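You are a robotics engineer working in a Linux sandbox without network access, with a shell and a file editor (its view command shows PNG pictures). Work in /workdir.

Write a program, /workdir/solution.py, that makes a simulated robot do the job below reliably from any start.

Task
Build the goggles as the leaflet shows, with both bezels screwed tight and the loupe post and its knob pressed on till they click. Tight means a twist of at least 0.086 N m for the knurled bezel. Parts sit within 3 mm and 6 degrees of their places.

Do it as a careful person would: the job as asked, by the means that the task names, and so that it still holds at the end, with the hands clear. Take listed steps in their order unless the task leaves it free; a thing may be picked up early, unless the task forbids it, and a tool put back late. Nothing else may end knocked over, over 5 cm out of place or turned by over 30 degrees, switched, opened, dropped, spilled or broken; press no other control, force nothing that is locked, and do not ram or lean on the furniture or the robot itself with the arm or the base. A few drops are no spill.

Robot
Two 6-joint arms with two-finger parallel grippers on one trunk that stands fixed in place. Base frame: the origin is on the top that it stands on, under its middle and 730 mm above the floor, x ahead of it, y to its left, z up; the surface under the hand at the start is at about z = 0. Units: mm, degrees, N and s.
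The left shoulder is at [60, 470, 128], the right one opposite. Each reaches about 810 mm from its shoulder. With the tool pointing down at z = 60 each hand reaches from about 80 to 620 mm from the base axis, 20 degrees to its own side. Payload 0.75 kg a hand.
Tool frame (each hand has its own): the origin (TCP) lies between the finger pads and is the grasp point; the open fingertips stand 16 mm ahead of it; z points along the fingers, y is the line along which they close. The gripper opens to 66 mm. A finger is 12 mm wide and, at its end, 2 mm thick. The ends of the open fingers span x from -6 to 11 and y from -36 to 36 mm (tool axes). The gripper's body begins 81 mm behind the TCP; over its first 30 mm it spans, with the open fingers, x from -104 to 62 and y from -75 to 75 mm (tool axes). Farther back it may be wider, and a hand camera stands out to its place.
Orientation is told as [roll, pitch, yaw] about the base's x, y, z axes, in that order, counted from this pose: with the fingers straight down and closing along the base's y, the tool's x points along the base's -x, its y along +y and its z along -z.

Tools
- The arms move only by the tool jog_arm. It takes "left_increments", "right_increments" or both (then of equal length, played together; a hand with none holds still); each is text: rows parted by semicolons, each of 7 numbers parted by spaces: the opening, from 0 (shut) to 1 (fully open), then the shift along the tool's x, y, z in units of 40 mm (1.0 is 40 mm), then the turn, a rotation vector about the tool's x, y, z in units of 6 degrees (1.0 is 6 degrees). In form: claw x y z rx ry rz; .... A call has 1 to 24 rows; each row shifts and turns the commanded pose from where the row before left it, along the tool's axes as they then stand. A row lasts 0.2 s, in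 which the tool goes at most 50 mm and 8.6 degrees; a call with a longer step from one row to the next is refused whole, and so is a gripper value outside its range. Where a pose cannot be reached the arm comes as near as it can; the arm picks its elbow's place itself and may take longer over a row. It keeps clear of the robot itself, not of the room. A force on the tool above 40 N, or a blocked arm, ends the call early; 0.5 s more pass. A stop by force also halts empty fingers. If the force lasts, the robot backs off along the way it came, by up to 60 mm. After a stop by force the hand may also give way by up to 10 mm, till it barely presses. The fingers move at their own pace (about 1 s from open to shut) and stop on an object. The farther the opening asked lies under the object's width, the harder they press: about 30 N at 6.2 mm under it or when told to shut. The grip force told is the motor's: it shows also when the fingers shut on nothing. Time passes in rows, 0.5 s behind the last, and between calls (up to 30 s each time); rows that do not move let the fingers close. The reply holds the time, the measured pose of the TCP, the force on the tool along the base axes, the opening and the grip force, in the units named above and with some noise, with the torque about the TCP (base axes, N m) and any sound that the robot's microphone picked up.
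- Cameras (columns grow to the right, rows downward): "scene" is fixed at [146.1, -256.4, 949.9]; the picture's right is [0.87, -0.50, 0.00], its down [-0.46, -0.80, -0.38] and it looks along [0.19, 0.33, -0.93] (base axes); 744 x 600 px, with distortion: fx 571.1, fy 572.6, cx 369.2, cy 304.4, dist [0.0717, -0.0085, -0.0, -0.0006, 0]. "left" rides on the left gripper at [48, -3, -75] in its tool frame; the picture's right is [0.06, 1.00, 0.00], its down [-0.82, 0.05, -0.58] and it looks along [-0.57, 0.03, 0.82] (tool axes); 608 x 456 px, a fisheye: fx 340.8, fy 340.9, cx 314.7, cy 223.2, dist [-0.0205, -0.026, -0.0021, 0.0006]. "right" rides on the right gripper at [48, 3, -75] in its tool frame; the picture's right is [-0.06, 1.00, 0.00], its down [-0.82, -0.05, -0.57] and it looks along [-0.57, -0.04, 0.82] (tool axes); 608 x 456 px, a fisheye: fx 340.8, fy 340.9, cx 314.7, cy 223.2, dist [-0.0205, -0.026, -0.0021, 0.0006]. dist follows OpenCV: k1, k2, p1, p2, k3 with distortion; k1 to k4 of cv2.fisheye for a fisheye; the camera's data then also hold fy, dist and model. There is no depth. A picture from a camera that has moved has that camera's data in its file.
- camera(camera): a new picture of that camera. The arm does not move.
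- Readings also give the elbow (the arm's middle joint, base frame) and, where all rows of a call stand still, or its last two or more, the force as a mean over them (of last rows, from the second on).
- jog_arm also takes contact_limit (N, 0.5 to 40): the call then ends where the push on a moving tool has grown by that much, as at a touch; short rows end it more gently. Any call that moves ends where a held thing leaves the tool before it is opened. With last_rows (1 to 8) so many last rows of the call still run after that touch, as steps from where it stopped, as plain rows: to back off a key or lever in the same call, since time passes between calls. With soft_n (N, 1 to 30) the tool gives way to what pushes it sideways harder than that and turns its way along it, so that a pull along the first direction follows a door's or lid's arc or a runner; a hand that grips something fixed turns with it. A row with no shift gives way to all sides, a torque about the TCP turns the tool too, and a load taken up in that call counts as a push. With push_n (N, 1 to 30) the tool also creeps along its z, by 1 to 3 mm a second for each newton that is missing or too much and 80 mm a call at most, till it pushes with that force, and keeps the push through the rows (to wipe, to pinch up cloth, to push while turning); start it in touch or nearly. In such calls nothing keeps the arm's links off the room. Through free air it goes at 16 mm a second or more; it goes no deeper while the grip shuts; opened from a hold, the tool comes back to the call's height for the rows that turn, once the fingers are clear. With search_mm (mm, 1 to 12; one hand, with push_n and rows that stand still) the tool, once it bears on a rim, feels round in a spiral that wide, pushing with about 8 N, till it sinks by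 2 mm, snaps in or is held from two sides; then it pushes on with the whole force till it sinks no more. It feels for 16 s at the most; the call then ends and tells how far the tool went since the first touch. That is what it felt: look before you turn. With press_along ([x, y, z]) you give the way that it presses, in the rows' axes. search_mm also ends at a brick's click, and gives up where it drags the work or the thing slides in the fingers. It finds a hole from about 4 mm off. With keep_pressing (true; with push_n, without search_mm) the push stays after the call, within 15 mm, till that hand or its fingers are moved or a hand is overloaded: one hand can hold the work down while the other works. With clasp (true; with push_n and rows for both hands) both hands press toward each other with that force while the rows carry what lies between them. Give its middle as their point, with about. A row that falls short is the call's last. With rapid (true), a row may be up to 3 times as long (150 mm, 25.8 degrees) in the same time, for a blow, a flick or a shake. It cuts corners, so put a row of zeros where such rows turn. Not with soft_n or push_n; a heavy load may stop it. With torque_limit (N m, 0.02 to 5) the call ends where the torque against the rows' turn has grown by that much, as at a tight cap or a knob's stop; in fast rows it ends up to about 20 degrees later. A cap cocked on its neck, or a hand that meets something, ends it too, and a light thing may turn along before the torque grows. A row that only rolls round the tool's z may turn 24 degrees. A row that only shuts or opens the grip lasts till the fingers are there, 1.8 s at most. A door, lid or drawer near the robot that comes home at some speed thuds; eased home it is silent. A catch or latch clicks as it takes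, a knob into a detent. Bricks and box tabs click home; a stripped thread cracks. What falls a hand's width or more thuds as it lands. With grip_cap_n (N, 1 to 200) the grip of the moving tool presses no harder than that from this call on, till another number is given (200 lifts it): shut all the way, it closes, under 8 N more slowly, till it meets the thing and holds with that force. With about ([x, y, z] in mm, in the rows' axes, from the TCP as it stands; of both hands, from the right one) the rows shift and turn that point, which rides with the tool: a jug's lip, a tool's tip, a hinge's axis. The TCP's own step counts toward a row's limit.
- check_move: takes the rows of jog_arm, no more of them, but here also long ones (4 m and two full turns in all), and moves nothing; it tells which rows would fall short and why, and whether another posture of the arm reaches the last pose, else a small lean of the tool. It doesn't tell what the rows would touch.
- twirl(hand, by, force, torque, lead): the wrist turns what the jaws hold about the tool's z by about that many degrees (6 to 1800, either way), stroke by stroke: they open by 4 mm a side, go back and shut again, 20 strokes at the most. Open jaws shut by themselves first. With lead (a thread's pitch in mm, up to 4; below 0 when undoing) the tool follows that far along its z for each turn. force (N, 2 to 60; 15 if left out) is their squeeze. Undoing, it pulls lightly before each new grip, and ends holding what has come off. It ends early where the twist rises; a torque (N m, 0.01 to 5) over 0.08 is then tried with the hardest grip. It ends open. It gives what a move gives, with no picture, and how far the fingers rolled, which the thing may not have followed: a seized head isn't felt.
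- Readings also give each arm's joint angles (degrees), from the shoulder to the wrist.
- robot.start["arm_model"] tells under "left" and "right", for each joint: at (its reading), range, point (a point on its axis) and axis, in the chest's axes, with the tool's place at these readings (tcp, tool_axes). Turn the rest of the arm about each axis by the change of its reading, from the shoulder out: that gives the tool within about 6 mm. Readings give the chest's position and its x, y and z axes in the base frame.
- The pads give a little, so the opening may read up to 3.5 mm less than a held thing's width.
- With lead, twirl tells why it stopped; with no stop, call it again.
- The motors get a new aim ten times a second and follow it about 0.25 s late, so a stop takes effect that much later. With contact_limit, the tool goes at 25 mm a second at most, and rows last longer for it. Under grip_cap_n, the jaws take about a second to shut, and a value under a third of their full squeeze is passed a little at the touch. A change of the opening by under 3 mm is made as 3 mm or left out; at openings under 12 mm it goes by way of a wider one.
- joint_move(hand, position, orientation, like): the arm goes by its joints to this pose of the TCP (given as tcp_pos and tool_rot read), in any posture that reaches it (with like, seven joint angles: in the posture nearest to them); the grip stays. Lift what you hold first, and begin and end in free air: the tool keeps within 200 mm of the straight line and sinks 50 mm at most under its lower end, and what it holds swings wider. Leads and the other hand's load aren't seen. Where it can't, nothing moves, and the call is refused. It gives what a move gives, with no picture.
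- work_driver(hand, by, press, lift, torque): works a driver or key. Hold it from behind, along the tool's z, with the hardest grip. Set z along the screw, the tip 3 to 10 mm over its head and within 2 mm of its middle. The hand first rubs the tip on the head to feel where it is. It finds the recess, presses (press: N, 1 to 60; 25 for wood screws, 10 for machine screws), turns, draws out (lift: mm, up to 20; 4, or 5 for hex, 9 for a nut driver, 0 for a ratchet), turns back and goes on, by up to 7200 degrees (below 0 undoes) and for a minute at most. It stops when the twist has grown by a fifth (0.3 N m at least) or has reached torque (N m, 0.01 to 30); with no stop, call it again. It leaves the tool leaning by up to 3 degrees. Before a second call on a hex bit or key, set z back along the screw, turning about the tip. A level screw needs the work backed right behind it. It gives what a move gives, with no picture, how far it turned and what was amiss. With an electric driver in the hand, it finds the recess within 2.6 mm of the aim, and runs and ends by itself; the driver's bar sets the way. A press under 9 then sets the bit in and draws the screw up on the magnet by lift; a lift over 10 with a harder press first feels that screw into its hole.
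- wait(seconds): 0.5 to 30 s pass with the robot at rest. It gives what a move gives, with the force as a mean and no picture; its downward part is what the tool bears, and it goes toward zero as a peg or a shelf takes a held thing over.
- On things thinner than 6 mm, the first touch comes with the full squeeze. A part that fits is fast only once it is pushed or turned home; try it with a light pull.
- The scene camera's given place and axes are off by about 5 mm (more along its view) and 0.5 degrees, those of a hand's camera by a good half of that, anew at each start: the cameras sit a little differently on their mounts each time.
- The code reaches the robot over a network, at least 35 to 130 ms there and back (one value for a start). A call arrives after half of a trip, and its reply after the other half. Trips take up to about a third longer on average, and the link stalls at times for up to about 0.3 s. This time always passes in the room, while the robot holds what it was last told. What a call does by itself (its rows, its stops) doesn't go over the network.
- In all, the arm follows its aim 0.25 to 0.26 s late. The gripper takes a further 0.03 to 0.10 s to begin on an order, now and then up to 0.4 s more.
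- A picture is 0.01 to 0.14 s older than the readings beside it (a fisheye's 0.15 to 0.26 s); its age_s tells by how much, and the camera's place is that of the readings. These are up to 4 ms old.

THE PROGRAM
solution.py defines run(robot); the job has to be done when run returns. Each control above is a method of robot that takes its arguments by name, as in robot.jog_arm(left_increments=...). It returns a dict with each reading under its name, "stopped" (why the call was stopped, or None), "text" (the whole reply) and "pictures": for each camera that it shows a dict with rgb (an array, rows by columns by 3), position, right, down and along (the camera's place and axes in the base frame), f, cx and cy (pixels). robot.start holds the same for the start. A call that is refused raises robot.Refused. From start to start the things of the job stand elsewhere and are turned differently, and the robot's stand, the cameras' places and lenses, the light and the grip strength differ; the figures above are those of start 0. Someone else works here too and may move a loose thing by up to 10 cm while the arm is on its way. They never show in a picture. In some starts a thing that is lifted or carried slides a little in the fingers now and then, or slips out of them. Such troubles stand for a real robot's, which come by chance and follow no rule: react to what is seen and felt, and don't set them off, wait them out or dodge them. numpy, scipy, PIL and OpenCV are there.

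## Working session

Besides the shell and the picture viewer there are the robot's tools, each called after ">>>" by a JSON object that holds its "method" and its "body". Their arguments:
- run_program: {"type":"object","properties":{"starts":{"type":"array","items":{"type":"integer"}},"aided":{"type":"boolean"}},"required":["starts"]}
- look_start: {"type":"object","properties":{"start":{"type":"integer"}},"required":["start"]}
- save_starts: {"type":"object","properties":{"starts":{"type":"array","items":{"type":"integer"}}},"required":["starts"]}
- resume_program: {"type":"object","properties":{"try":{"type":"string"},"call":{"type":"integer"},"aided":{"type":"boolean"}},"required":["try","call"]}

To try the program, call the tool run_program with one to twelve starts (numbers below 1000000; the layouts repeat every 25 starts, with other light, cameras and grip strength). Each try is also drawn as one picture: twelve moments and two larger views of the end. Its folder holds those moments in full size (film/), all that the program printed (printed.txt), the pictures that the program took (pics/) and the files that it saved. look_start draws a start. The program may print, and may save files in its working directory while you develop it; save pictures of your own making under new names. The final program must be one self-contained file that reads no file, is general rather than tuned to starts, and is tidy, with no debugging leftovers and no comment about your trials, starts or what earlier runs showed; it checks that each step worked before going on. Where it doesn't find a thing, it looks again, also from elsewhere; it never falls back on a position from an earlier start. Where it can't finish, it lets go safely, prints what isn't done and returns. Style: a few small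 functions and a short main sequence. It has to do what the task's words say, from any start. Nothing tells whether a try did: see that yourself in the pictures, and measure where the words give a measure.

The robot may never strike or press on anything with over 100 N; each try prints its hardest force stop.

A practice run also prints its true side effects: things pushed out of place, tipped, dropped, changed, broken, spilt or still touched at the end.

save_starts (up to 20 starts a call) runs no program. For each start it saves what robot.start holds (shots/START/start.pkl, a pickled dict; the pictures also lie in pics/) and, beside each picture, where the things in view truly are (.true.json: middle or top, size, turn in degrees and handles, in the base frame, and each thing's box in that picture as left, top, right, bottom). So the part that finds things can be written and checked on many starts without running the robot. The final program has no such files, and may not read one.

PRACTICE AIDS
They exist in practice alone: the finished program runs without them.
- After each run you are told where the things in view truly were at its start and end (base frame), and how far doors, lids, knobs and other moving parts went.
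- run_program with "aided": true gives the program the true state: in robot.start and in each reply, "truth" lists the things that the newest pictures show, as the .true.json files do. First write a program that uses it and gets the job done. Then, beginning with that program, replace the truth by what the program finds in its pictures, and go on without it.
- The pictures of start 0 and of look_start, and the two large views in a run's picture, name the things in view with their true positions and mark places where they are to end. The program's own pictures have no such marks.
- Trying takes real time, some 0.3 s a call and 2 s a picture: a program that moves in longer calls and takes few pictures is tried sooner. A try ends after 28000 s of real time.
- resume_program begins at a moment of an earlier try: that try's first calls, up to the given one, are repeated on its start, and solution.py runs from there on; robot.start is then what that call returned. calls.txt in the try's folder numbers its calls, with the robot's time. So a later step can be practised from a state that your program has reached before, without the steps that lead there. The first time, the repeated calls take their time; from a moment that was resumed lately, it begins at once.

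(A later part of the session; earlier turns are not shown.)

```bash
cd /workdir; cat src/00* src/10* src/20* src/30* src/40*
```

```text
"""Builds the leaflet's goggles with two arms, guided by the cameras on their hands.

Lengths are in mm, angles in degrees, forces in N. A pose is a 4 x 4 matrix; a small
change of pose is six numbers: a shift and a rotation vector.
"""
from dataclasses import dataclass
from itertools import product

import cv2
import numpy as np
from numpy.linalg import inv, norm
from scipy.spatial.transform import Rotation


class Trouble(Exception):
    """A step did not work out."""


# ---------------------------------------------------------------- poses

def pose(position=(0, 0, 0), rotation=np.eye(3)):
    matrix = np.eye(4)
    matrix[:3, :3], matrix[:3, 3] = rotation, position
    return matrix


def shift(x=0, y=0, z=0, rx=0, ry=0, rz=0):
    return pose((x, y, z), cv2.Rodrigues(np.radians([rx, ry, rz], dtype=float))[0])


def up(frame, height):
    return shift(z=height) @ frame


def gap(start, end):
    """The shift and turn, in the axes of start, that lead to end."""
    step = inv(start) @ end
    return np.r_[step[:3, 3], np.degrees(cv2.Rodrigues(step[:3, :3])[0].ravel())]


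def place(frame, points):
    return points @ frame[:3, :3].T + frame[:3, 3]


def unit(vectors):
    return vectors / (norm(vectors, axis=-1, keepdims=True) + 1e-12)


def heading(frame):
    return np.degrees(np.arctan2(frame[1, 0], frame[0, 0]))


def lean(frame):
    return np.degrees(np.arccos(np.clip(frame[2, 2], -1, 1)))


def wrap(angle, period=360):
    return (angle + period / 2) % period - period / 2
# ---------------------------------------------------------------- the parts' shapes

class Shape:
    """Turned bodies (x, y, profile of radii and heights) and straight edges (end, end).

    A profile runs up the outside, over the top and down the inside. The first body
    stands on the origin; a search looks for it alone and then turns the rest about it.
    The shape repeats after a turn by period; 0 stands for a round one.
    """

    def __init__(self, bodies=(), lines=(), period=0):
        self.bodies, self.lines, self.period = list(bodies), list(lines), period
        points, tangents, cones = [], [], []
        for x, y, profile in self.bodies:
            profile = np.array(profile, float)
            cones += [(x, y, *a, *b) for a, b in zip(profile, profile[1:])]
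            runs = unit(np.diff(profile, axis=0))
            sharp = np.r_[True, (runs[1:] * runs[:-1]).sum(1) < 0.8, True]
            for radius, z in profile[sharp & (profile[:, 0] > 0)]:
                angle = np.linspace(0, 2 * np.pi, int(16 + 2.5 * radius), endpoint=False)
                cos, sin = np.cos(angle), np.sin(angle)
                points.append(np.c_[x + radius * cos, y + radius * sin, z + 0 * cos])
                tangents.append(np.c_[-sin, cos, 0 * cos])
        for a, b in np.array(self.lines, float):
            count = int(norm(b - a) / 2) + 1
            points.append(np.linspace(a, b, 2 * count + 1)[1::2])
            tangents.append(np.tile(unit(b - a), (count, 1)))
        self.points, self.tangents = np.vstack(points), np.vstack(tangents)
        self.cones = np.array(cones).reshape(-1, 6)
        self.top = max([z for *_, z in cones], default=0)
        self.walls = np.array([
            (x, y, r0 + u * (r1 - r0), z0 + u * (z1 - z0), (r0 - r1) / (z1 - z0))
            for x, y, r0, z0, r1, z1 in cones if z1 > z0
            for u in np.linspace(0, 1, 2 * int(1 + np.hypot(z1 - z0, r1 - r0) / 1.6) + 1)[1::2]
        ]).reshape(-1, 5)

    def at(self, frame):
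        """This shape, shifted and turned about the vertical."""
        x0, y0, z0 = frame[:3, 3]
        return Shape([(*place(frame, np.array([x, y, 0]))[:2], np.add(profile, (0, z0)))
                      for x, y, profile in self.bodies],
                     [place(frame, np.array(line)) for line in self.lines])

    def __add__(self, other):
        return Shape(self.bodies + other.bodies, self.lines + other.lines)

    def contours(self, eye):
        """Points and tangents where the sight from eye grazes a curved wall."""
        x, y, radius, z, slope = np.tile(self.walls, (2, 1)).T
        cos = (radius - slope * (eye[2] - z)) / (np.hypot(eye[0] - x, eye[1] - y) + 1e-9)
        side = np.repeat([1, -1], len(self.walls))
        angle = np.arctan2(eye[1] - y, eye[0] - x) + side * np.arccos(np.clip(cos, -1, 1))
        normals = np.c_[np.cos(angle), np.sin(angle), slope]
        points = np.c_[x + radius * np.cos(angle), y + radius * np.sin(angle), z]
        return points[abs(cos) < 1], unit(np.cross(normals, eye - points))[abs(cos) < 1]

    def hides(self, points, eye):
        """Which points lie behind one of the bodies."""
        x, y, r0, z0, r1, z1 = self.cones.T[:, :, None]
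        sight = unit(eye - points)
        climb = np.where(abs(sight[:, 2]) < 1e-4, 1e-4, sight[:, 2])
        t0, dt = (z0 - points[:, 2]) / climb, (z1 - z0) / climb
        px, py = points[:, 0] - x + t0 * sight[:, 0], points[:, 1] - y + t0 * sight[:, 1]
        dx, dy, dr = dt * sight[:, 0], dt * sight[:, 1], r1 - r0
        a, b = dx * dx + dy * dy - dr * dr + 1e-9, px * dx + py * dy - r0 * dr
        square = b * b - a * (px * px + py * py - r0 * r0)
        u = (np.sqrt(abs(square)) * np.array([1, -1])[:, None, None] - b) / a
        return ((square > 0) & (u >= 0) & (u <= 1) & (t0 + u * dt > 0.3)).any((0, 1))

    def edges(self, eye):
        """Points and tangents of all edges that show from eye."""
        points, tangents = self.contours(eye)
        points, tangents = np.vstack([self.points, points]), np.vstack([self.tangents, tangents])
        free = ~self.hides(points, eye)
        return points[free], tangents[free]


def bar(start, end, width, z):
    """The two upper edges of a flat bar."""
    side = unit(np.array([start[1] - end[1], end[0] - start[0], 0])) * width / 2
    return [(np.r_[start, z] + s, np.r_[end, z] + s) for s in (side, -side)]


def spokes(count, first, inner, outer, width, z):
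    angles = np.radians(first + np.arange(count) * 360 / count)
    return [line for way in np.c_[np.cos(angles), np.sin(angles)]
            for line in bar(inner * way, outer * way, width, z)]


def fret(boss, count, first):
    rim = [(23.2, 0.5), (23.65, 3), (19.2, 3), (20, 0.5)]
    return Shape([(0, 0, rim), (0, 0, boss)], spokes(count, first, 11, 19, 1.7, 3), 360 / count)


def loupe(radius):
    ring = [(radius + 0.6, 0), (radius - 0.2, 4), (radius - 2.45, 4.7), (radius - 1.7, 3.5)]
    hub = [(6.85, 0), (6.85, 12), (2.8, 12), (3.2, 0)]
    return Shape([(0, 0, ring), (LOUPE_ARM, 0, hub)], bar((radius + 1, 0), (LOUPE_ARM - 7, 0), 3.9, 2.7), 360)


def dome(radius, z, height):
    return [(radius * np.cos(angle), z + height * np.sin(angle)) for angle in np.linspace(0, np.pi / 2, 25)]


CUP_SPAN, LUG, LOUPE_ARM = 78, (22, -38.1), 44
CUP = [(28.9, 0), (28.1, 26.2), (25.5, 26.8), (24.9, 36), (24.3, 30.3), (20.6, 30.3), (20.6, 3.2)]
FRAME = Shape([(0, 0, CUP), (0, CUP_SPAN, CUP), (*LUG, [(6.9, 14), (6.8, 26.2), (3.55, 26.2), (3.5, 14)])],
              bar((0, -32), (0, -78), 20.7, 1.5) + bar((0, 110), (0, 156), 20.7, 1.5), 360)
LENS = Shape([(0, 0, [(23.3, 0.5), (23.8, 4), (0, 4)])])
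COG_FRET = fret([(4.1, 3), (4.1, 0.5)], 5, -90)
CROSS_FRET = fret([(7, 0.5), (7, 3), (5.5, 3), (5.5, 0.5)], 4, 0)
BEZEL = Shape([(0, 0, [(29.8, 1.4), (29.6, 10), (27.6, 12), (21.15, 12), (22, 10)])])
POST = Shape([(0, 0, [(6.8, 12), (6.8, 27.2), (2.8, 27.2), (2.9, 61), (1.8, 62), (0, 62)])])
KNOB = Shape([(0, 0, [(7.9, 0)] + dome(8, 9, 6))])
LARGE_LOUPE, SMALL_LOUPE = loupe(17), loupe(12)
# ---------------------------------------------------------------- fitting shapes to pictures

SIGHT = 400


def finger_lines(width):
    """Each finger's far edge, tip and outer edge, in the tool's frame."""
    corners = np.array([(-17.8, 4.37, -29.8), (-1.67, 0, 16.1), (8.93, 0, 16.1), (8.23, 1.72, 16.1), (14.24, 14.78, -13.9)])
    return [(corners[[i, i + 1]] + (0, width / 2, 0)) * (1, side, 1) for side in (1, -1) for i in (0, 1, 3)]


class View:
    """A hand camera's picture with the arm's readings at that moment."""

    def __init__(self, picture, arm, joints, width):
        self.arm, self.joints, self.width = arm, joints, width
        self.focal = np.array([picture["f"], picture["fy"]])
        self.middle = np.array([picture["cx"], picture["cy"]])
        self.distortion = np.r_[np.array(picture["dist"])[::-1], 1]
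        self.rgb = cv2.GaussianBlur(picture["rgb"].astype(np.float32), (0, 0), 0.8)
        light = 2 * cv2.GaussianBlur(self.rgb.mean(2), (0, 0), 8)[..., None] + 50
        self.slopes = [cv2.Sobel(self.rgb, cv2.CV_32F, *order, ksize=1) / light for order in ((1, 0), (0, 1))]
        self.strengths = None

    def camera(self):
        return self.arm.camera(self.joints)

    def pixels(self, points):
        """Where points, given in the camera's frame, lie in the picture."""
        off_axis = np.hypot(points[..., 0], points[..., 1]) + 1e-9
        angle = np.minimum(np.arctan2(off_axis, points[..., 2]), 1.3)
        bent = angle * np.polyval(self.distortion, angle * angle) / off_axis
        return points[..., :2] * bent[..., None] * self.focal + self.middle

    def frames(self, points):
        pixels = self.pixels(points)
        inside = ((pixels > 5) & (pixels < np.array(self.rgb.shape[1::-1]) - 6)).all(-1)
        return inside & (norm(pixels - self.middle, axis=-1) < 0.98 * self.focal[0])

    def shows(self, points):
        """Which points lie in the picture and clear of the fingers."""
        free = self.frames(points)
        lines = place(inv(self.arm.mount), np.array(finger_lines(self.width)))
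        for finger in (lines[:3], lines[3:]):
            sides = unit(np.cross(finger[:, 0], finger[:, 1]))
            sides *= np.sign(sides @ finger.mean((0, 1)))[:, None]
            free &= (unit(points) @ sides.T).min(-1) < -0.006
        return free

    def normals(self, points, tangents):
        along = unit(self.pixels(points + 0.1 * tangents) - self.pixels(points))
        return np.c_[-along[:, 1], along[:, 0]]

    def nearest_edges(self, pixels, normals, reach):
        """How far along each normal the likeliest edge lies, and how clear it is."""
        half = max(3, int(2.5 * reach)) + 1
        steps = np.arange(-half, half + 0.1, 0.5)
        path = (pixels[:, None] + steps[:, None] * normals[:, None]).astype(np.float32)
        gx, gy = (cv2.remap(slope, path, None, cv2.INTER_CUBIC) for slope in self.slopes)
        nx, ny = normals.T[:, :, None, None]
        across, along = norm(gx * nx + gy * ny, axis=-1), norm(gy * nx - gx * ny, axis=-1)
        before, here, after = across[:, :-2], across[:, 1:-1], across[:, 2:]
        peak = (here > before) & (here >= after) & (here > 1.5 * along[:, 1:-1])
        offsets = steps[1:-1] + 0.25 * peak * (before - after) / np.minimum(before - 2 * here + after, -1e-9)
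        weights = peak * clarity(here) * np.exp(-0.5 * (offsets / reach) ** 2)
        best = np.arange(len(pixels)), weights.argmax(1)
        return offsets[best], weights[best]

    def edge_strength(self, pixels, normals):
        """How clear an edge with each normal lies within a pixel of these places."""
        if self.strengths is None:
            angles = np.arange(8) * np.pi / 8
            across = [norm(self.slopes[0] * np.cos(a) + self.slopes[1] * np.sin(a), axis=-1) for a in angles]
            self.strengths = np.array([
                cv2.dilate(np.uint8(255 * clarity(across[k]) * (across[k] > 2 * across[k - 4]) * ridge(across[k], a)),
                           np.ones((3, 3))) for k, a in enumerate(angles)])
        kind = np.rint(np.arctan2(normals[:, 1], normals[:, 0]) * 8 / np.pi).astype(int) % 8
        column, row = np.moveaxis(np.clip(pixels + 0.5, 0, np.array(self.rgb.shape[1::-1]) - 1).astype(int), -1, 0)
        return self.strengths[kind, row, column] / 255

    def colours(self, points):
        """The logarithms of red and of blue over green at those points that show."""
        column, row = np.rint(self.pixels(points[self.shows(points)])).astype(int).T
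        logs = np.log(self.rgb[row, column] + 10)
        return logs[:, [0, 2]] - logs[:, [1]]


def clarity(slope):
    return slope ** 2 / (slope ** 2 + 0.04 ** 2)


def ridge(image, angle):
    """Where image is no lower than its two neighbours in that direction."""
    step = np.rint([np.sin(angle), np.cos(angle)]).astype(int)
    return (image >= np.roll(image, step, (0, 1))) & (image >= np.roll(image, -step, (0, 1)))


def outline(view, shape, seen, cover):
    """The shape's edge points that show, in its own and the camera's frame, and their normals."""
    eye = inv(seen)[:3, 3]
    points, tangents = shape.edges(eye)
    spots = place(seen, points)
    keep = view.shows(spots) if shape.bodies else view.frames(spots)
    if cover:
        keep &= ~cover.hides(points, eye)
    return points[keep], spots[keep], view.normals(spots[keep], tangents[keep] @ seen[:3, :3].T)


def match(view, shape, seen, reach, cover=None):
    """Compares the shape at the pose seen (camera's frame) with the picture's edges.

    Gives the information on the pose, the pull on it, and the weight of each edge point.
    """
    points, spots, normals = outline(view, shape, seen, cover)
    if len(points) < 10:
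        return np.zeros((6, 6)), np.zeros(6), np.zeros(0)
    pixels = view.pixels(spots)
    offsets, weights = view.nearest_edges(pixels, normals, reach)
    slope = np.stack([((view.pixels(spots + 0.01 * axis) - pixels) * normals).sum(1) * 100
                      for axis in seen[:3, :3].T], 1)
    slope = np.c_[slope, np.radians(np.cross(points, slope))]
    weighted = slope.T * weights * 300 / (len(points) + 50)
    return weighted @ slope, weighted @ offsets, weights


def fit(sights, shape, guess, spread, cover=None, reaches=(3, 2, 1.5, 1, 1)):
    """The pose near guess that suits all sights (view, camera pose), and a score from 0 to 1."""
    found, prior = guess, np.diag(1 / np.square(spread, dtype=float))
    for reach in reaches:
        matches = [match(view, shape, inv(camera) @ found, reach, cover) for view, camera in sights]
        information, pull = (sum(m[k] for m in matches) for k in (0, 1))
        found = found @ shift(*np.linalg.solve(information + prior, pull + prior @ gap(found, guess)))
    weights = np.concatenate([m[2] for m in matches])
    return found, weights.sum() / (len(weights) + 10)


def rate(view, shape, seen, moves, cover=None):
    """Rough scores of the shape at the pose seen, shifted by each move along its own axes."""
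    _, spots, normals = outline(view, shape, seen, cover)
    every = len(spots) // 120 + 1
    pixels = view.pixels(spots[::every] + (moves @ seen[:3, :3].T)[:, None])
    return view.edge_strength(pixels, normals[::every]).sum(1) / (len(spots[::every]) + 10)


def grid(half, step):
    """Points spaced by step that reach half, one number for each axis, to both sides."""
    return np.array(list(product(*(np.arange(-(h // step), h // step + 1) * step for h in half))))


def track(sights, shape, guesses, half, spread, cover=None, starts=1):
    """The shape's pose within about half (x, y, z) of one of the guesses, and its score."""
    moves = grid(half, norm(guesses[0][:3, 3] - sights[0][1][:3, 3]) / 190)
    peaks = []
    for guess in guesses:
        scores = np.mean([rate(view, shape, inv(camera) @ guess, moves, cover) for view, camera in sights], 0)
        scores -= 0.02 * norm(moves, axis=1) / (max(half) + 1)
        for _ in range(starts):
            best = scores.argmax()
            peaks.append((scores[best], guess @ pose(moves[best])))
            scores[norm(moves - moves[best], axis=1) < 1.5] = 0
    peaks.sort(key=lambda peak: -peak[0])
    return max((fit(sights, shape, start, spread, cover) for _, start in peaks[:starts]), key=lambda result: result[1])


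def turns(shape, guess):
    """All the ways that the shape may be turned at that place."""
    return [guess @ shift(rz=angle) for angle in np.arange(0, shape.period or 1, 4)]


def scan(view, shape, centre, half, count):
    """The likeliest places of the upright shape within half (x, y) of centre."""
    to_camera, peaks = inv(view.camera()), []
    for tile in centre + grid((*half, 0), 30):
        seen = to_camera @ pose(tile)
        if norm(seen[:3, 3]) < SIGHT and view.frames(seen[:3, 3]):
            moves = grid((16, 16, 0), norm(seen[:3, 3]) / 190)
            scores = rate(view, shape, seen, moves)
            peaks.append((scores.max(), tile + moves[scores.argmax()]))
    return [pose(spot) for spot in distinct([peak for peak in peaks if peak[0] > 0.25], count)]


def distinct(rated, count):
    """The best of these (score, place) that lie apart."""
    spots = []
    for _, spot in sorted(rated, key=lambda item: -item[0]):
        if len(spots) < count and all(norm(spot - other) > 10 for other in spots):
            spots.append(spot)
    return spots
# ---------------------------------------------------------------- the arms' true geometry

JOINTS = [0, 1, 3, 4, 5, 6]
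DOWN = np.diag([-1.0, 1, -1])
ERROR_SPREAD = np.r_[5, 5, 2, 0.3, 0.4, 0.3, 1, 0.7, 0.7, 2.5, 2.5, 2.5, [0.6] * 3, [0.3] * 3]


def twists(axes, points):
    """How a degree about each axis moves the base's origin, and turns it."""
    return np.c_[np.radians(np.cross(points, axes)), axes]


def free_twists(frame):
    return np.vstack([np.c_[frame[:3, :3].T, np.zeros((3, 3))], twists(frame[:3, :3].T, frame[:3, 3])])


def effect(moves, frame):
    """What these twists do to a pose, in its own axes: one column for each."""
    shifts = moves[:, :3] + np.radians(np.cross(moves[:, 3:], frame[:3, 3]))
    return np.vstack([frame[:3, :3].T @ shifts.T, frame[:3, :3].T @ moves[:, 3:].T])


class Linkage:
    """An arm's geometry, with the errors of its foot, its joints and its flange."""

    def __init__(self, start, hand):
        model = start["arm_model"][hand]
        chest = pose(start["chest position"], np.transpose(start["chest axes"]))
        self.hand, self.side = hand, 1 if hand == "left" else -1
        self.axes = unit(np.array(model["axis"])[JOINTS] @ chest[:3, :3].T)
        self.points = place(chest, np.array(model["point"])[JOINTS])
        self.home, self.limits = np.array(model["at"])[JOINTS], np.array(model["range"])[JOINTS]
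        self.home_tool = chest @ pose(model["tcp"], Rotation.from_matrix(np.transpose(model["tool_axes"])).as_matrix())
        self.errors = np.zeros(18)
        along = unit(np.array([-0.572, 0.033 * self.side, 0.82]))
        down = unit(np.cross(along, (0.06 * self.side, 1, 0)))
        self.mount = pose((47.5, -3 * self.side, -75.3), np.c_[np.cross(down, along), down, along])

    def chain(self, joints, errors):
        """The tool's pose, and the twists of the foot, the joints and the flange."""
        foot = link = shift(*errors[:6])
        axes, points = [], []
        for axis, point, angle in zip(self.axes, self.points, joints - self.home + errors[6:12]):
            axes.append(link[:3, :3] @ axis)
            points.append(place(link, point))
            link = link @ pose(point) @ shift(0, 0, 0, *axis * angle) @ pose(-point)
        tool = link @ self.home_tool @ shift(*errors[12:])
        return tool, np.vstack([free_twists(foot), twists(np.array(axes), np.array(points)), free_twists(tool)])

    def tool(self, joints):
        return self.chain(joints, self.errors)[0]

    def camera(self, joints):
        return self.tool(joints) @ self.mount

    def told(self, joints):
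        """The tool's pose as the robot's readings and orders have it."""
        return self.chain(joints, np.zeros(18))[0]

    def solve(self, goal, joints, errors=None):
        """Joint angles near these that bring the tool to goal, or None."""
        for _ in range(30):
            tool, moves = self.chain(joints, self.errors if errors is None else errors)
            miss = gap(tool, goal)
            if norm(miss) < 0.005:
                return joints
            step = np.linalg.lstsq(effect(moves[6:12], tool), miss, rcond=1e-4)[0]
            joints = joints + step / max(1, abs(step).max() / 25)
        return None

    def read(self, reply):
        """The joint angles of a reply, refined by its finer reading of the tool's pose."""
        turn = Rotation.from_euler("xyz", reply[self.hand + "_tool_rot"], degrees=True).as_matrix()
        coarse = np.array(reply[self.hand + "_joint angles"])[JOINTS]
        fine = self.solve(pose(reply[self.hand + "_tcp_pos"], turn @ DOWN), coarse, np.zeros(18))
        return coarse if fine is None else fine

    def find_mount(self, views):
        """Finds the camera's true place on the hand from the fingers' edges."""
        fingers, nominal = Shape(lines=finger_lines(views[0].width)), self.mount
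        found, score = track([(view, nominal) for view in views], fingers, [np.eye(4)], (9, 9, 9), [5, 5, 5, 1, 1, 1], starts=6)
        self.mount = inv(found) @ nominal
        return score


class Landmark:
    """A thing's pose for as long as nobody touches it, with what is known of it beforehand."""

    def __init__(self, guess, spread):
        self.pose = self.guess = guess
        self.spread, self.sightings = np.array(spread, float), []

    def add(self, view, shape, found, cover=None):
        """Notes where the view alone, free of all that was known, has the thing."""
        seen = inv(view.camera()) @ found
        information, pull, _ = match(view, shape, seen, 1, cover)
        seen = seen @ shift(*np.linalg.solve(information + 0.01 * np.eye(6), pull))
        blur = np.diag([0.25, 0.25, 0.25, 0.15, 0.15, 0.15]) ** 2
        self.sightings.append((view.arm, view.joints, seen, inv(inv(information + 1e-6 * np.eye(6)) + blur)))


def calibrate(arms, landmarks, rounds=3):
    """Adjusts the arms' errors and the landmarks' poses till all sightings agree."""
    size = 18 * len(arms) + 6 * len(landmarks)
    for _ in range(rounds):
        spread = np.r_[np.tile(ERROR_SPREAD, len(arms)), np.ravel([mark.spread for mark in landmarks])]
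        normal = np.diag(spread ** -2)
        pull = normal @ np.concatenate([-arm.errors for arm in arms] + [gap(m.pose, m.guess) for m in landmarks])
        for number, mark in enumerate(landmarks):
            for arm, joints, seen, information in mark.sightings:
                tool, moves = arm.chain(joints, arm.errors)
                miss = gap(mark.pose, tool @ arm.mount @ seen)
                slope = np.c_[-effect(moves, mark.pose), np.eye(6)]
                index = np.r_[18 * arms.index(arm) + np.arange(18), size - 6 * (len(landmarks) - number) + np.arange(6)]
                weighted = slope.T @ information / np.sqrt(1 + miss @ information @ miss / 10)
                normal[np.ix_(index, index)] += weighted @ slope
                pull[index] += weighted @ miss
        step = np.linalg.solve(normal, pull)
        for arm, change in zip(arms, step[:18 * len(arms)].reshape(-1, 18)):
            arm.errors = arm.errors + change
        for mark, change in zip(landmarks, step[18 * len(arms):].reshape(-1, 6)):
            mark.pose = mark.pose @ shift(*change)cat: 'src/00*': No such file or directory
```

```bash
cd /workdir; cat src/50* src/60* src/65*; cat t3.py
```

```text
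# ---------------------------------------------------------------- moving an arm

REACH, WIDEST, SAFE_HEIGHT = 600, 66, 140
SAG = np.array([0, 1.1, 0.45, 0, 0, 0])
FRICTION = np.array([0.15, 0.95, 0.2, 0.1, 0.1, 0.1])


def hand_pose(position, yaw=0, tilt=0):
    """The tool's pose: fingers down, then leaning away from the camera by tilt."""
    return shift(*position, rz=yaw) @ pose(rotation=DOWN) @ shift(ry=-tilt)


class Arm(Linkage):
    """Moves one arm by its true geometry, allowing for the sag and friction of its joints."""

    def __init__(self, robot, hand):
        super().__init__(robot.start, hand)
        self.robot, self.opening, self.heard = robot, WIDEST, ""
        self.take(robot.start)
        self.order = self.joints - SAG

    def take(self, reply):
        self.joints, self.stopped = self.read(reply), reply.get("stopped")
        self.width, self.load = reply[self.hand + "_gripper_width"], reply[self.hand + "_contact_force"][2]
        self.twist = reply[self.hand + "_moment"][2]
        self.heard += str(reply.get("heard") or "")
        if self.stopped:
            self.order = self.joints

    def call(self, name, **arguments):
        try:
            self.take(getattr(self.robot, name)(**arguments))
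        except self.robot.Refused as refusal:
            raise Trouble(f"the {self.hand} arm refused a move: {refusal}")
        if self.stopped and "torque_limit" not in arguments:
            raise Trouble(self.stopped)

    def now(self):
        return self.tool(self.joints)

    def send(self, orders, **options):
        """Plays joint orders as rows of steps of the tool."""
        path = [self.order]
        for order in orders:
            step = gap(self.told(path[-1]), self.told(order))
            path.extend(np.linspace(path[-1], order, int(max(norm(step[:3]) / 45, norm(step[3:]) / 8)) + 2)[1:])
        while len(path) > 1:
            part, path = path[:25], path[24:]
            steps = [gap(self.told(a), self.told(b)) / [40, 40, 40, 6, 6, 6] for a, b in zip(part, part[1:])]
            rows = [" ".join(f"{value:.5f}" for value in (self.opening / WIDEST, *step)) for step in steps]
            self.order = part[-1]
            self.call("jog_arm", **{self.hand + "_increments": "; ".join(rows)}, **options)

    def command(self, order):
        """Sets the joints' order outright."""
        goal = self.told(order)
        angles = Rotation.from_matrix(goal[:3, :3] @ DOWN).as_euler("xyz", degrees=True)
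        self.order = order
        self.call("joint_move", hand=self.hand, position=goal[:3, 3].tolist(), orientation=angles.tolist(),
                  like=np.insert(order, 2, 0).tolist())

    def unload(self):
        """Stays in place, but presses on nothing."""
        self.command(self.joints - SAG)

    def bearing(self, point):
        return np.degrees(np.arctan2(point[1] - self.points[1, 1], point[0] - self.points[1, 0]))

    def posture(self, goal):
        """The joint angles for a pose of the tool, elbow up, or None if it is out of reach."""
        wrist = place(goal, np.array([0, 0, -200]))
        if norm(wrist - self.points[1]) > REACH:
            return None
        bearing = self.bearing(wrist)
        joints = self.solve(goal, np.array([-bearing, 20, 65, 0, 90, heading(goal) + 180 - bearing]) * [self.side, 1, 1, 1, 1, self.side])
        if joints is None or (abs(wrap(joints) - self.limits.mean(1)) > np.ptp(self.limits, axis=1) / 2 - 4).any():
            return None
        return wrap(joints)

    def near(self, goal):
        """The goal, drawn toward the shoulder till it is within reach."""
        inward = unit((self.points[1] - goal[:3, 3]) * (1, 1, 0))
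        for distance in range(0, 200, 10):
            if self.posture(pose(distance * inward) @ goal) is not None:
                return pose(distance * inward) @ goal
        raise Trouble(f"the {self.hand} arm cannot get near there")

    def jump(self, goal):
        """Goes by the joints, through free air, as near to goal as it gets."""
        joints = self.posture(self.near(goal))
        self.command(joints - SAG + FRICTION * np.sign(joints - self.joints))

    def glide(self, goal, pace=30):
        """Moves the tool along a straight line, by pace a row."""
        start, end, origin = self.joints, self.posture(goal), self.now()[:3, 3]
        if end is None:
            raise Trouble(f"the {self.hand} arm cannot reach there")
        sliding = np.minimum(abs(end - start) / 0.4, 1)
        lead = (1 - sliding) * (self.order - start) + sliding * (FRICTION * np.sign(end - start) - SAG)
        count, orders = int(max(norm(goal[:3, 3] - origin) / pace, abs(end - start)[3:].max() / 6)) + 1, []
        for share in np.arange(1, count + 1) / count:
            between = start + share * (end - start)
            exact = self.solve(pose(origin + share * (goal[:3, 3] - origin), self.tool(between)[:3, :3]), between)
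            orders.append(lead + (between if exact is None else exact))
        self.send(orders)

    def rise(self, height, pace=8):
        """Goes straight up to that height of the TCP, as far as it reaches."""
        for climb in np.arange(height - self.now()[2, 3], 3, -10):
            if self.posture(up(self.now(), climb)) is not None:
                return self.glide(up(self.now(), climb), pace)

    def settle(self, goal, point, across, below, above):
        """Steps till a point of the tool lies where goal has it; base, elbow and wrist do the work."""
        for slack in np.linspace(1, 2.5, 60):
            tool, moves = self.chain(self.joints, self.errors)
            miss = place(goal, point) - place(tool, point)
            if self.load > 7 and -2 < miss[2] < 0:
                miss[2] = 0
            if norm(miss[:2]) < across * slack and -above * slack < miss[2] < below * slack:
                return
            if self.load > 14:
                raise Trouble(f"the {self.hand} hand meets something")
            step, turn = np.r_[0.7 * miss[:2], np.clip(0.5 * miss[2], -2, 3)], np.zeros(6)
            turn[::2] = np.linalg.solve(effect(moves[6:12:2], pose(place(tool, point)))[:3], step)
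            self.send([self.order + turn])
        raise Trouble(f"the {self.hand} arm does not come to its place")

    def grip(self, opening, force=200):
        self.opening = min(opening, WIDEST)
        self.send([self.order], grip_cap_n=force)

    def push(self, force, rows=8, **options):
        """Presses straight down."""
        self.send([self.order] * rows, push_n=force, press_along=(-self.now()[2, :3]).tolist(), **options)

    def roll(self, angle, rows=1, **options):
        """Turns the wrist, clockwise as seen from the hand."""
        self.send(np.linspace(self.order, self.order - np.eye(6)[5] * self.side * angle, rows + 1)[1:], **options)

    def look(self):
        self.send([self.order])
        picture = self.robot.camera(camera=self.hand)["pictures"][self.hand]
        return View(picture, self, self.joints, self.width)

    def park(self):
        home = hand_pose((230, 400 * self.side, 250), -30 * self.side)
        if norm(self.now()[:3, 3] - home[:3, 3]) > 50:
            self.rise(SAFE_HEIGHT, 20)
            self.jump(home)
# ---------------------------------------------------------------- the parts and where they go

TABLE_TOP, BOARD_TOP, PEDESTAL_TOP = LEVELS = 0, 9, 19
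RIM, LUG_TOP, PIN_TOP = 36, 26, 76


@dataclass(eq=False)
class Part:
    """A part, its seat on the frame, and how it is held. Heights count from the foot."""

    name: str
    shape: Shape
    tint: tuple = (0, 0)            # its colour against the board's, see View.colours
    seat: np.ndarray = None         # its pose on the frame
    entry: float = 0                # the height at which it meets the frame
    grip: tuple = (0, 0, 0)         # the point to which the finger tips go
    width: float = 0                # its width between the fingers
    level: float = BOARD_TOP        # the height at which it is laid out
    mark: Landmark = None           # where it lies, while it is loose
    sits: np.ndarray = None         # its pose on the frame, once it is there
    fast: bool = False              # whether it has been screwed tight or has clicked

    @property
    def thin(self):
        return self.shape.top < 6


def leaflet():
    """The parts in the leaflet's order."""
    def on_post(z, turn):
        return shift(*LUG, z, rz=turn) @ shift(x=-LOUPE_ARM)

    brass, hub = (0.08, -0.4), (LOUPE_ARM, 0, 3.5)
    return [
        Part("green lens", LENS, (-0.9, -0.37), shift(0, CUP_SPAN, 30.3), RIM, (0, 0, 0.7), 47.6, PEDESTAL_TOP),
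        Part("orange lens", LENS, (0.45, -1.16), shift(0, 0, 30.3), RIM, (0, 0, 0.7), 47.6, PEDESTAL_TOP),
        Part("cog fret", COG_FRET, (0.25, -0.25), shift(0, CUP_SPAN, 34.3), RIM, (0, 0, 0.2), 47.4, PEDESTAL_TOP),
        Part("cross fret", CROSS_FRET, (-0.06, 0.14), shift(0, 0, 34.3), RIM, (0, 0, 0.2), 47.4, PEDESTAL_TOP),
        Part("left bezel", BEZEL, brass, shift(0, CUP_SPAN, 27.7), RIM + 1.3, (0, 0, 3), 59.2),
        Part("right bezel", BEZEL, brass, shift(0, 0, 27.7), RIM + 1.3, (0, 0, 3), 59.2),
        Part("loupe post", POST, (0.06, -0.25), shift(*LUG, 14), LUG_TOP, (0, 0, 15), 13.7),
        Part("large loupe", LARGE_LOUPE, brass, on_post(41, -60), PIN_TOP, hub, 13.7),
        Part("small loupe", SMALL_LOUPE, brass, on_post(53, -135), PIN_TOP, hub, 13.7),
        Part("knob", KNOB, (0.38, -0.33), shift(*LUG, 66), PIN_TOP, (0, 0, 2.5), 16)]
# ---------------------------------------------------------------- finding things

STATIONS = [(290, 60, 190, 10, 0), (330, 100, 170, 85, 0), (390, 115, 200, 45, 5), (350, 110, 230, -55, -5),
            (350, 240, 230, 0, -5), (260, 90, 230, -90, -10), (150, 200, 240, 0, -15), (240, 110, 220, 140, 0)]
MIDDLE, EXTENT = (310, 50), (270, 390)
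LOOSE, UPRIGHT = [50, 50, 8, 10, 10, 50], [50, 50, 0.2, 0.1, 0.1, 50]
LIKELY = 0.45


def sights(views):
    return [(view, view.camera()) for view in views]


def facing(views, shape, found):
    """The views that show a good share of the shape at that pose."""
    points = [place(inv(view.camera()) @ found, shape.points) for view in views]
    return [view for view, spots in zip(views, points) if norm(spots.mean(0)) < SIGHT and view.shows(spots).mean() > 0.5]


def tint(views, shape, found):
    """The colour of the shape's upper faces against that of its surroundings."""
    turn = np.exp(1j * np.linspace(0, 2 * np.pi, 24, endpoint=False))
    faces = np.vstack([np.c_[x + (r0 + r1) / 2 * turn.real, y + (r0 + r1) / 2 * turn.imag, [(z0 + z1) / 2] * 24]
                       for x, y, r0, z0, r1, z1 in shape.cones if r0 > r1 + 0.3])
    around = np.vstack([np.c_[radius * turn.real, radius * turn.imag, [0] * 24] for radius in (45, 60, 75)])
    pairs = [[view.colours(place(inv(view.camera()) @ found, points)) for points in (faces, around)] for view in views]
    return np.median([np.median(own, 0) - np.median(rest, 0) for own, rest in pairs if len(own) and len(rest)] or [(0, 0)], 0)


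class Bench:
    """The arms, the frame and the parts, with all that the cameras have told of them."""

    def __init__(self, robot):
        self.arms = [Arm(robot, hand) for hand in ("left", "right")]
        self.frame, self.parts = Part("frame", FRAME), leaflet()
        self.marks, self.stands, self.board = [], [], np.eye(4)

    def tour(self, stations):
        """Takes pictures from these stations, with one arm after the other."""
        views = []
        for arm in self.arms[::-1]:
            self.make_way(arm)
            arm.rise(SAFE_HEIGHT, 20)
            for x, y, z, yaw, tilt in stations:
                arm.jump(hand_pose((x, MIDDLE[1] + arm.side * y, z), -arm.side * yaw, tilt))
                views.append(arm.look())
        return views

    def make_way(self, arm):
        for other in self.arms:
            if other is not arm:
                other.park()

    def survey(self):
        """Finds the frame and the parts, and with them the errors of the arms."""
        views = self.tour(STATIONS)
        for arm in self.arms:
            if arm.find_mount([view for view in views if view.arm is arm][::2]) < 0.6:
                raise Trouble(f"the {arm.hand} camera does not show the fingers")
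        if not self.search(self.frame, views, MIDDLE, EXTENT, 40):
            views += self.tour(np.add(STATIONS, (-40, 30, 20, 20, 0)))
            if not self.search(self.frame, views, MIDDLE, EXTENT, 40):
                raise Trouble("the frame is not to be seen")
        self.review(views, 12)
        for part in sorted(self.parts, key=lambda part: -len(part.shape.points)):
            self.search(part, views, MIDDLE, EXTENT, 7)
        self.review(views, 4)
        self.review(views, 2)
        self.board = self.frame.mark.pose
        self.stands = [(*part.mark.pose[:2, 3], 13 if part.thin else 9, PEDESTAL_TOP + 1)
                       for part in self.parts if part.mark and (part.thin or part.shape is POST)]
        bezels = [part for part in self.parts if part.shape is BEZEL and part.mark]
        for part, mark in zip(bezels, sorted((part.mark for part in bezels), key=lambda mark: -mark.pose[1, 3])):
            part.mark = mark

    def review(self, views, half):
        """Matches all things anew in all views, and fits the arms to them."""
        self.marks = []
        for part in (self.frame, *self.parts):
            if part.mark:
                self.note(part, part.mark.pose, self.follow(part, views, part.mark.pose, half))
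        calibrate(self.arms, self.marks, 5)

    def follow(self, part, views, guess, half):
        """The part's pose and score in each view that shows it."""
        spread = [5, 5, 1 + half / 3, 3, 3, 4]
        return [(view, *track(sights([view]), part.shape, [guess], (half, half, 0), spread))
                for view in facing(views, part.shape, guess)]

    def note(self, part, found, tracks=()):
        """Gives the part a new landmark, upright on a known level if it seems to be so."""
        level = min(LEVELS, key=lambda z: abs(z - found[2, 3]))
        if part is self.frame or abs(level - found[2, 3]) < 3 and lean(found) < max(4, 200 / np.ptp(part.shape.points[:, 0])):
            part.mark = Landmark(shift(*found[:2, 3], BOARD_TOP if part is self.frame else level, rz=heading(found)), UPRIGHT)
        else:
            part.mark = Landmark(found, LOOSE)
        self.marks.append(part.mark)
        for view, seen, score in tracks:
            if score > LIKELY:
                part.mark.add(view, part.shape, seen)

    def search(self, part, views, centre, half, doubt, levels=None):
        """Looks for the part all over these views, which may be off by doubt."""
        core, rated = Shape(part.shape.bodies[:1]), []
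        taken = np.array([column[:2] for column in self.obstacles(part, stands=False)] or [(0, 0)])
        for view, level in product(views, levels or [part.level]):
            for guess in scan(view, core, np.r_[centre, level], half, 5):
                found, score = fit(sights([view]), core, guess, [5, 5, 8, 5, 5, 1], reaches=(4, 3, 2, 1, 1))
                if score > LIKELY and norm(taken - found[:2, 3], axis=1).min() > 9:
                    rated.append((score, found[:3, 3]))
        merit, found, tracks = max((self.examine(part, views, spot, doubt) for spot in distinct(rated, 6)),
                                   key=lambda result: result[0], default=(0, None, None))
        if merit > LIKELY:
            part.mark = Landmark(found, LOOSE)
            for view, seen, score in tracks:
                if score > LIKELY:
                    part.mark.add(view, part.shape, seen)
            calibrate(self.arms, self.marks + [part.mark], 5)
            self.note(part, part.mark.pose, tracks)
        return merit > LIKELY

    def examine(self, part, views, spot, doubt):
        """How well the part matches the thing at spot, its pose there, and its track in each view."""
        core = Shape(part.shape.bodies[:1])
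        cores = sorted(self.follow(Part("", core), views, pose(spot), doubt), key=lambda item: -item[2])[:4]
        if len(cores) < 2:
            return 0, None, None
        seen_from = [(view, pose(spot - seen[:3, 3]) @ view.camera()) for view, seen, _ in cores]
        found, _ = track(seen_from, part.shape, turns(part.shape, pose(spot, cores[0][1][:3, :3])), (1.5, 1.5, 0), [2, 2, 3, 3, 3, 4], starts=3)
        tracks = self.follow(part, views, found, doubt)
        best = sorted(tracks, key=lambda item: -item[2])[:4]
        if len(best) < 2:
            return 0, None, None
        stain = 0 if part is self.frame else norm(tint([view for view, *_ in best], part.shape, found) - part.tint)
        return np.mean([score for *_, score in best]) - 0.25 * max(0, stain - 0.25), best[0][1], tracks

    def obstacles(self, but=None, stands=True):
        """Upright cylinders (x, y, radius, top) round all known things."""
        things = [part for part in (self.frame, *self.parts) if part.mark and part is not but]
        return (self.stands if stands else []) + [c for part in things for c in columns(part.shape, part.mark.pose)]


def columns(shape, frame):
    """Upright cylinders (x, y, radius, top) that hold the shape at that pose."""
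    return [(*place(frame, np.array([x, y, z]))[:2], radius, frame[2, 3] + z)
            for x, y, profile in shape.bodies for radius, z in profile]
from dev import *
from boot import KIND
from multiprocessing import Pool
NAME={'frame':'goggle frame','cog fret':'copper cog fret','cross fret':'silver cross fret','left bezel':'knurled bezel','right bezel':'knurled bezel','knob':'copper knob'}
def centre(p,T):
    if p.name=='frame': return place(T,np.array([0,39,18.]))
    if 'loupe' in p.name and 'post' not in p.name: return place(T,np.array([16.5 if 'large' in p.name else 19,0,6]))
    return place(T,np.array([0,0,p.shape.top/2]))
class Still:
    def __init__(s,d):
        s.start,log=pickle.load(open(d+'/calls.pkl','rb'));s.start=unpack(s.start)
        s.shots=[(kw['camera'],log[i-1][2],unpack(r)['pictures'][kw['camera']]) for i,(k,kw,r) in enumerate(log) if k=='camera'][:16]
def job(d):
    n=int(d.split('start')[1]);r=Still(d);b=Bench(r);t=time.time();A={a.hand:a for a in b.arms};ex=b.examine;L={}
    b.tour=lambda st:[View(pic,A[h],A[h].read(rep),rep[h+'_gripper_width']) for h,rep,pic in r.shots]
    def spy(part,*a):
        o=ex(part,*a);L.setdefault(part.name,[]).append(o[0]);return o
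    b.examine=spy
    try: b.survey()
    except Trouble as e: return d+' '+str(e)
    out='%s %.0fs'%(d[5:],time.time()-t);tt=truth(n)
    for p in (b.frame,*b.parts):
        m=sorted(L.get(p.name,[]),reverse=True)+[0,0,0];nm=p.name[:3]+p.name.split()[-1][0]
        if not p.mark: out+=' %s MISSING(%.2f)'%(nm,m[0]);continue
        c=centre(p,p.mark.pose)
        if p is b.frame: off=c-[t for t in tt if t['name']=='goggle frame'][0]['centre'];off[2]=0
        t=min((t for t in tt if t['name']==NAME.get(p.name,p.name)),key=lambda t:norm(c-t['centre']));e=norm(c-off-t['centre'])
        yw=wrap(heading(p.mark.pose)-t['yaw']-(0 if 'loupe' in p.name else 90),p.shape.period) if p.shape.period else 0
        out+=' %s %.2f/%.2f'%(nm,m[0],m[1])+(' ERR%.0f'%e if e>3 else '')+(' YAW%.0f'%yw if abs(yw)>3 else '')+(' tilt%.0f/%d'%(lean(p.mark.pose),t['tilt']) if t['tilt'] or p.mark.spread[3]>1 else '')
    return out
if __name__=='__main__':
    for o in Pool(2).imap(job,sorted(sum([glob.glob(x) for x in sys.argv[1:]],[]))): print(o,flush=True)
```

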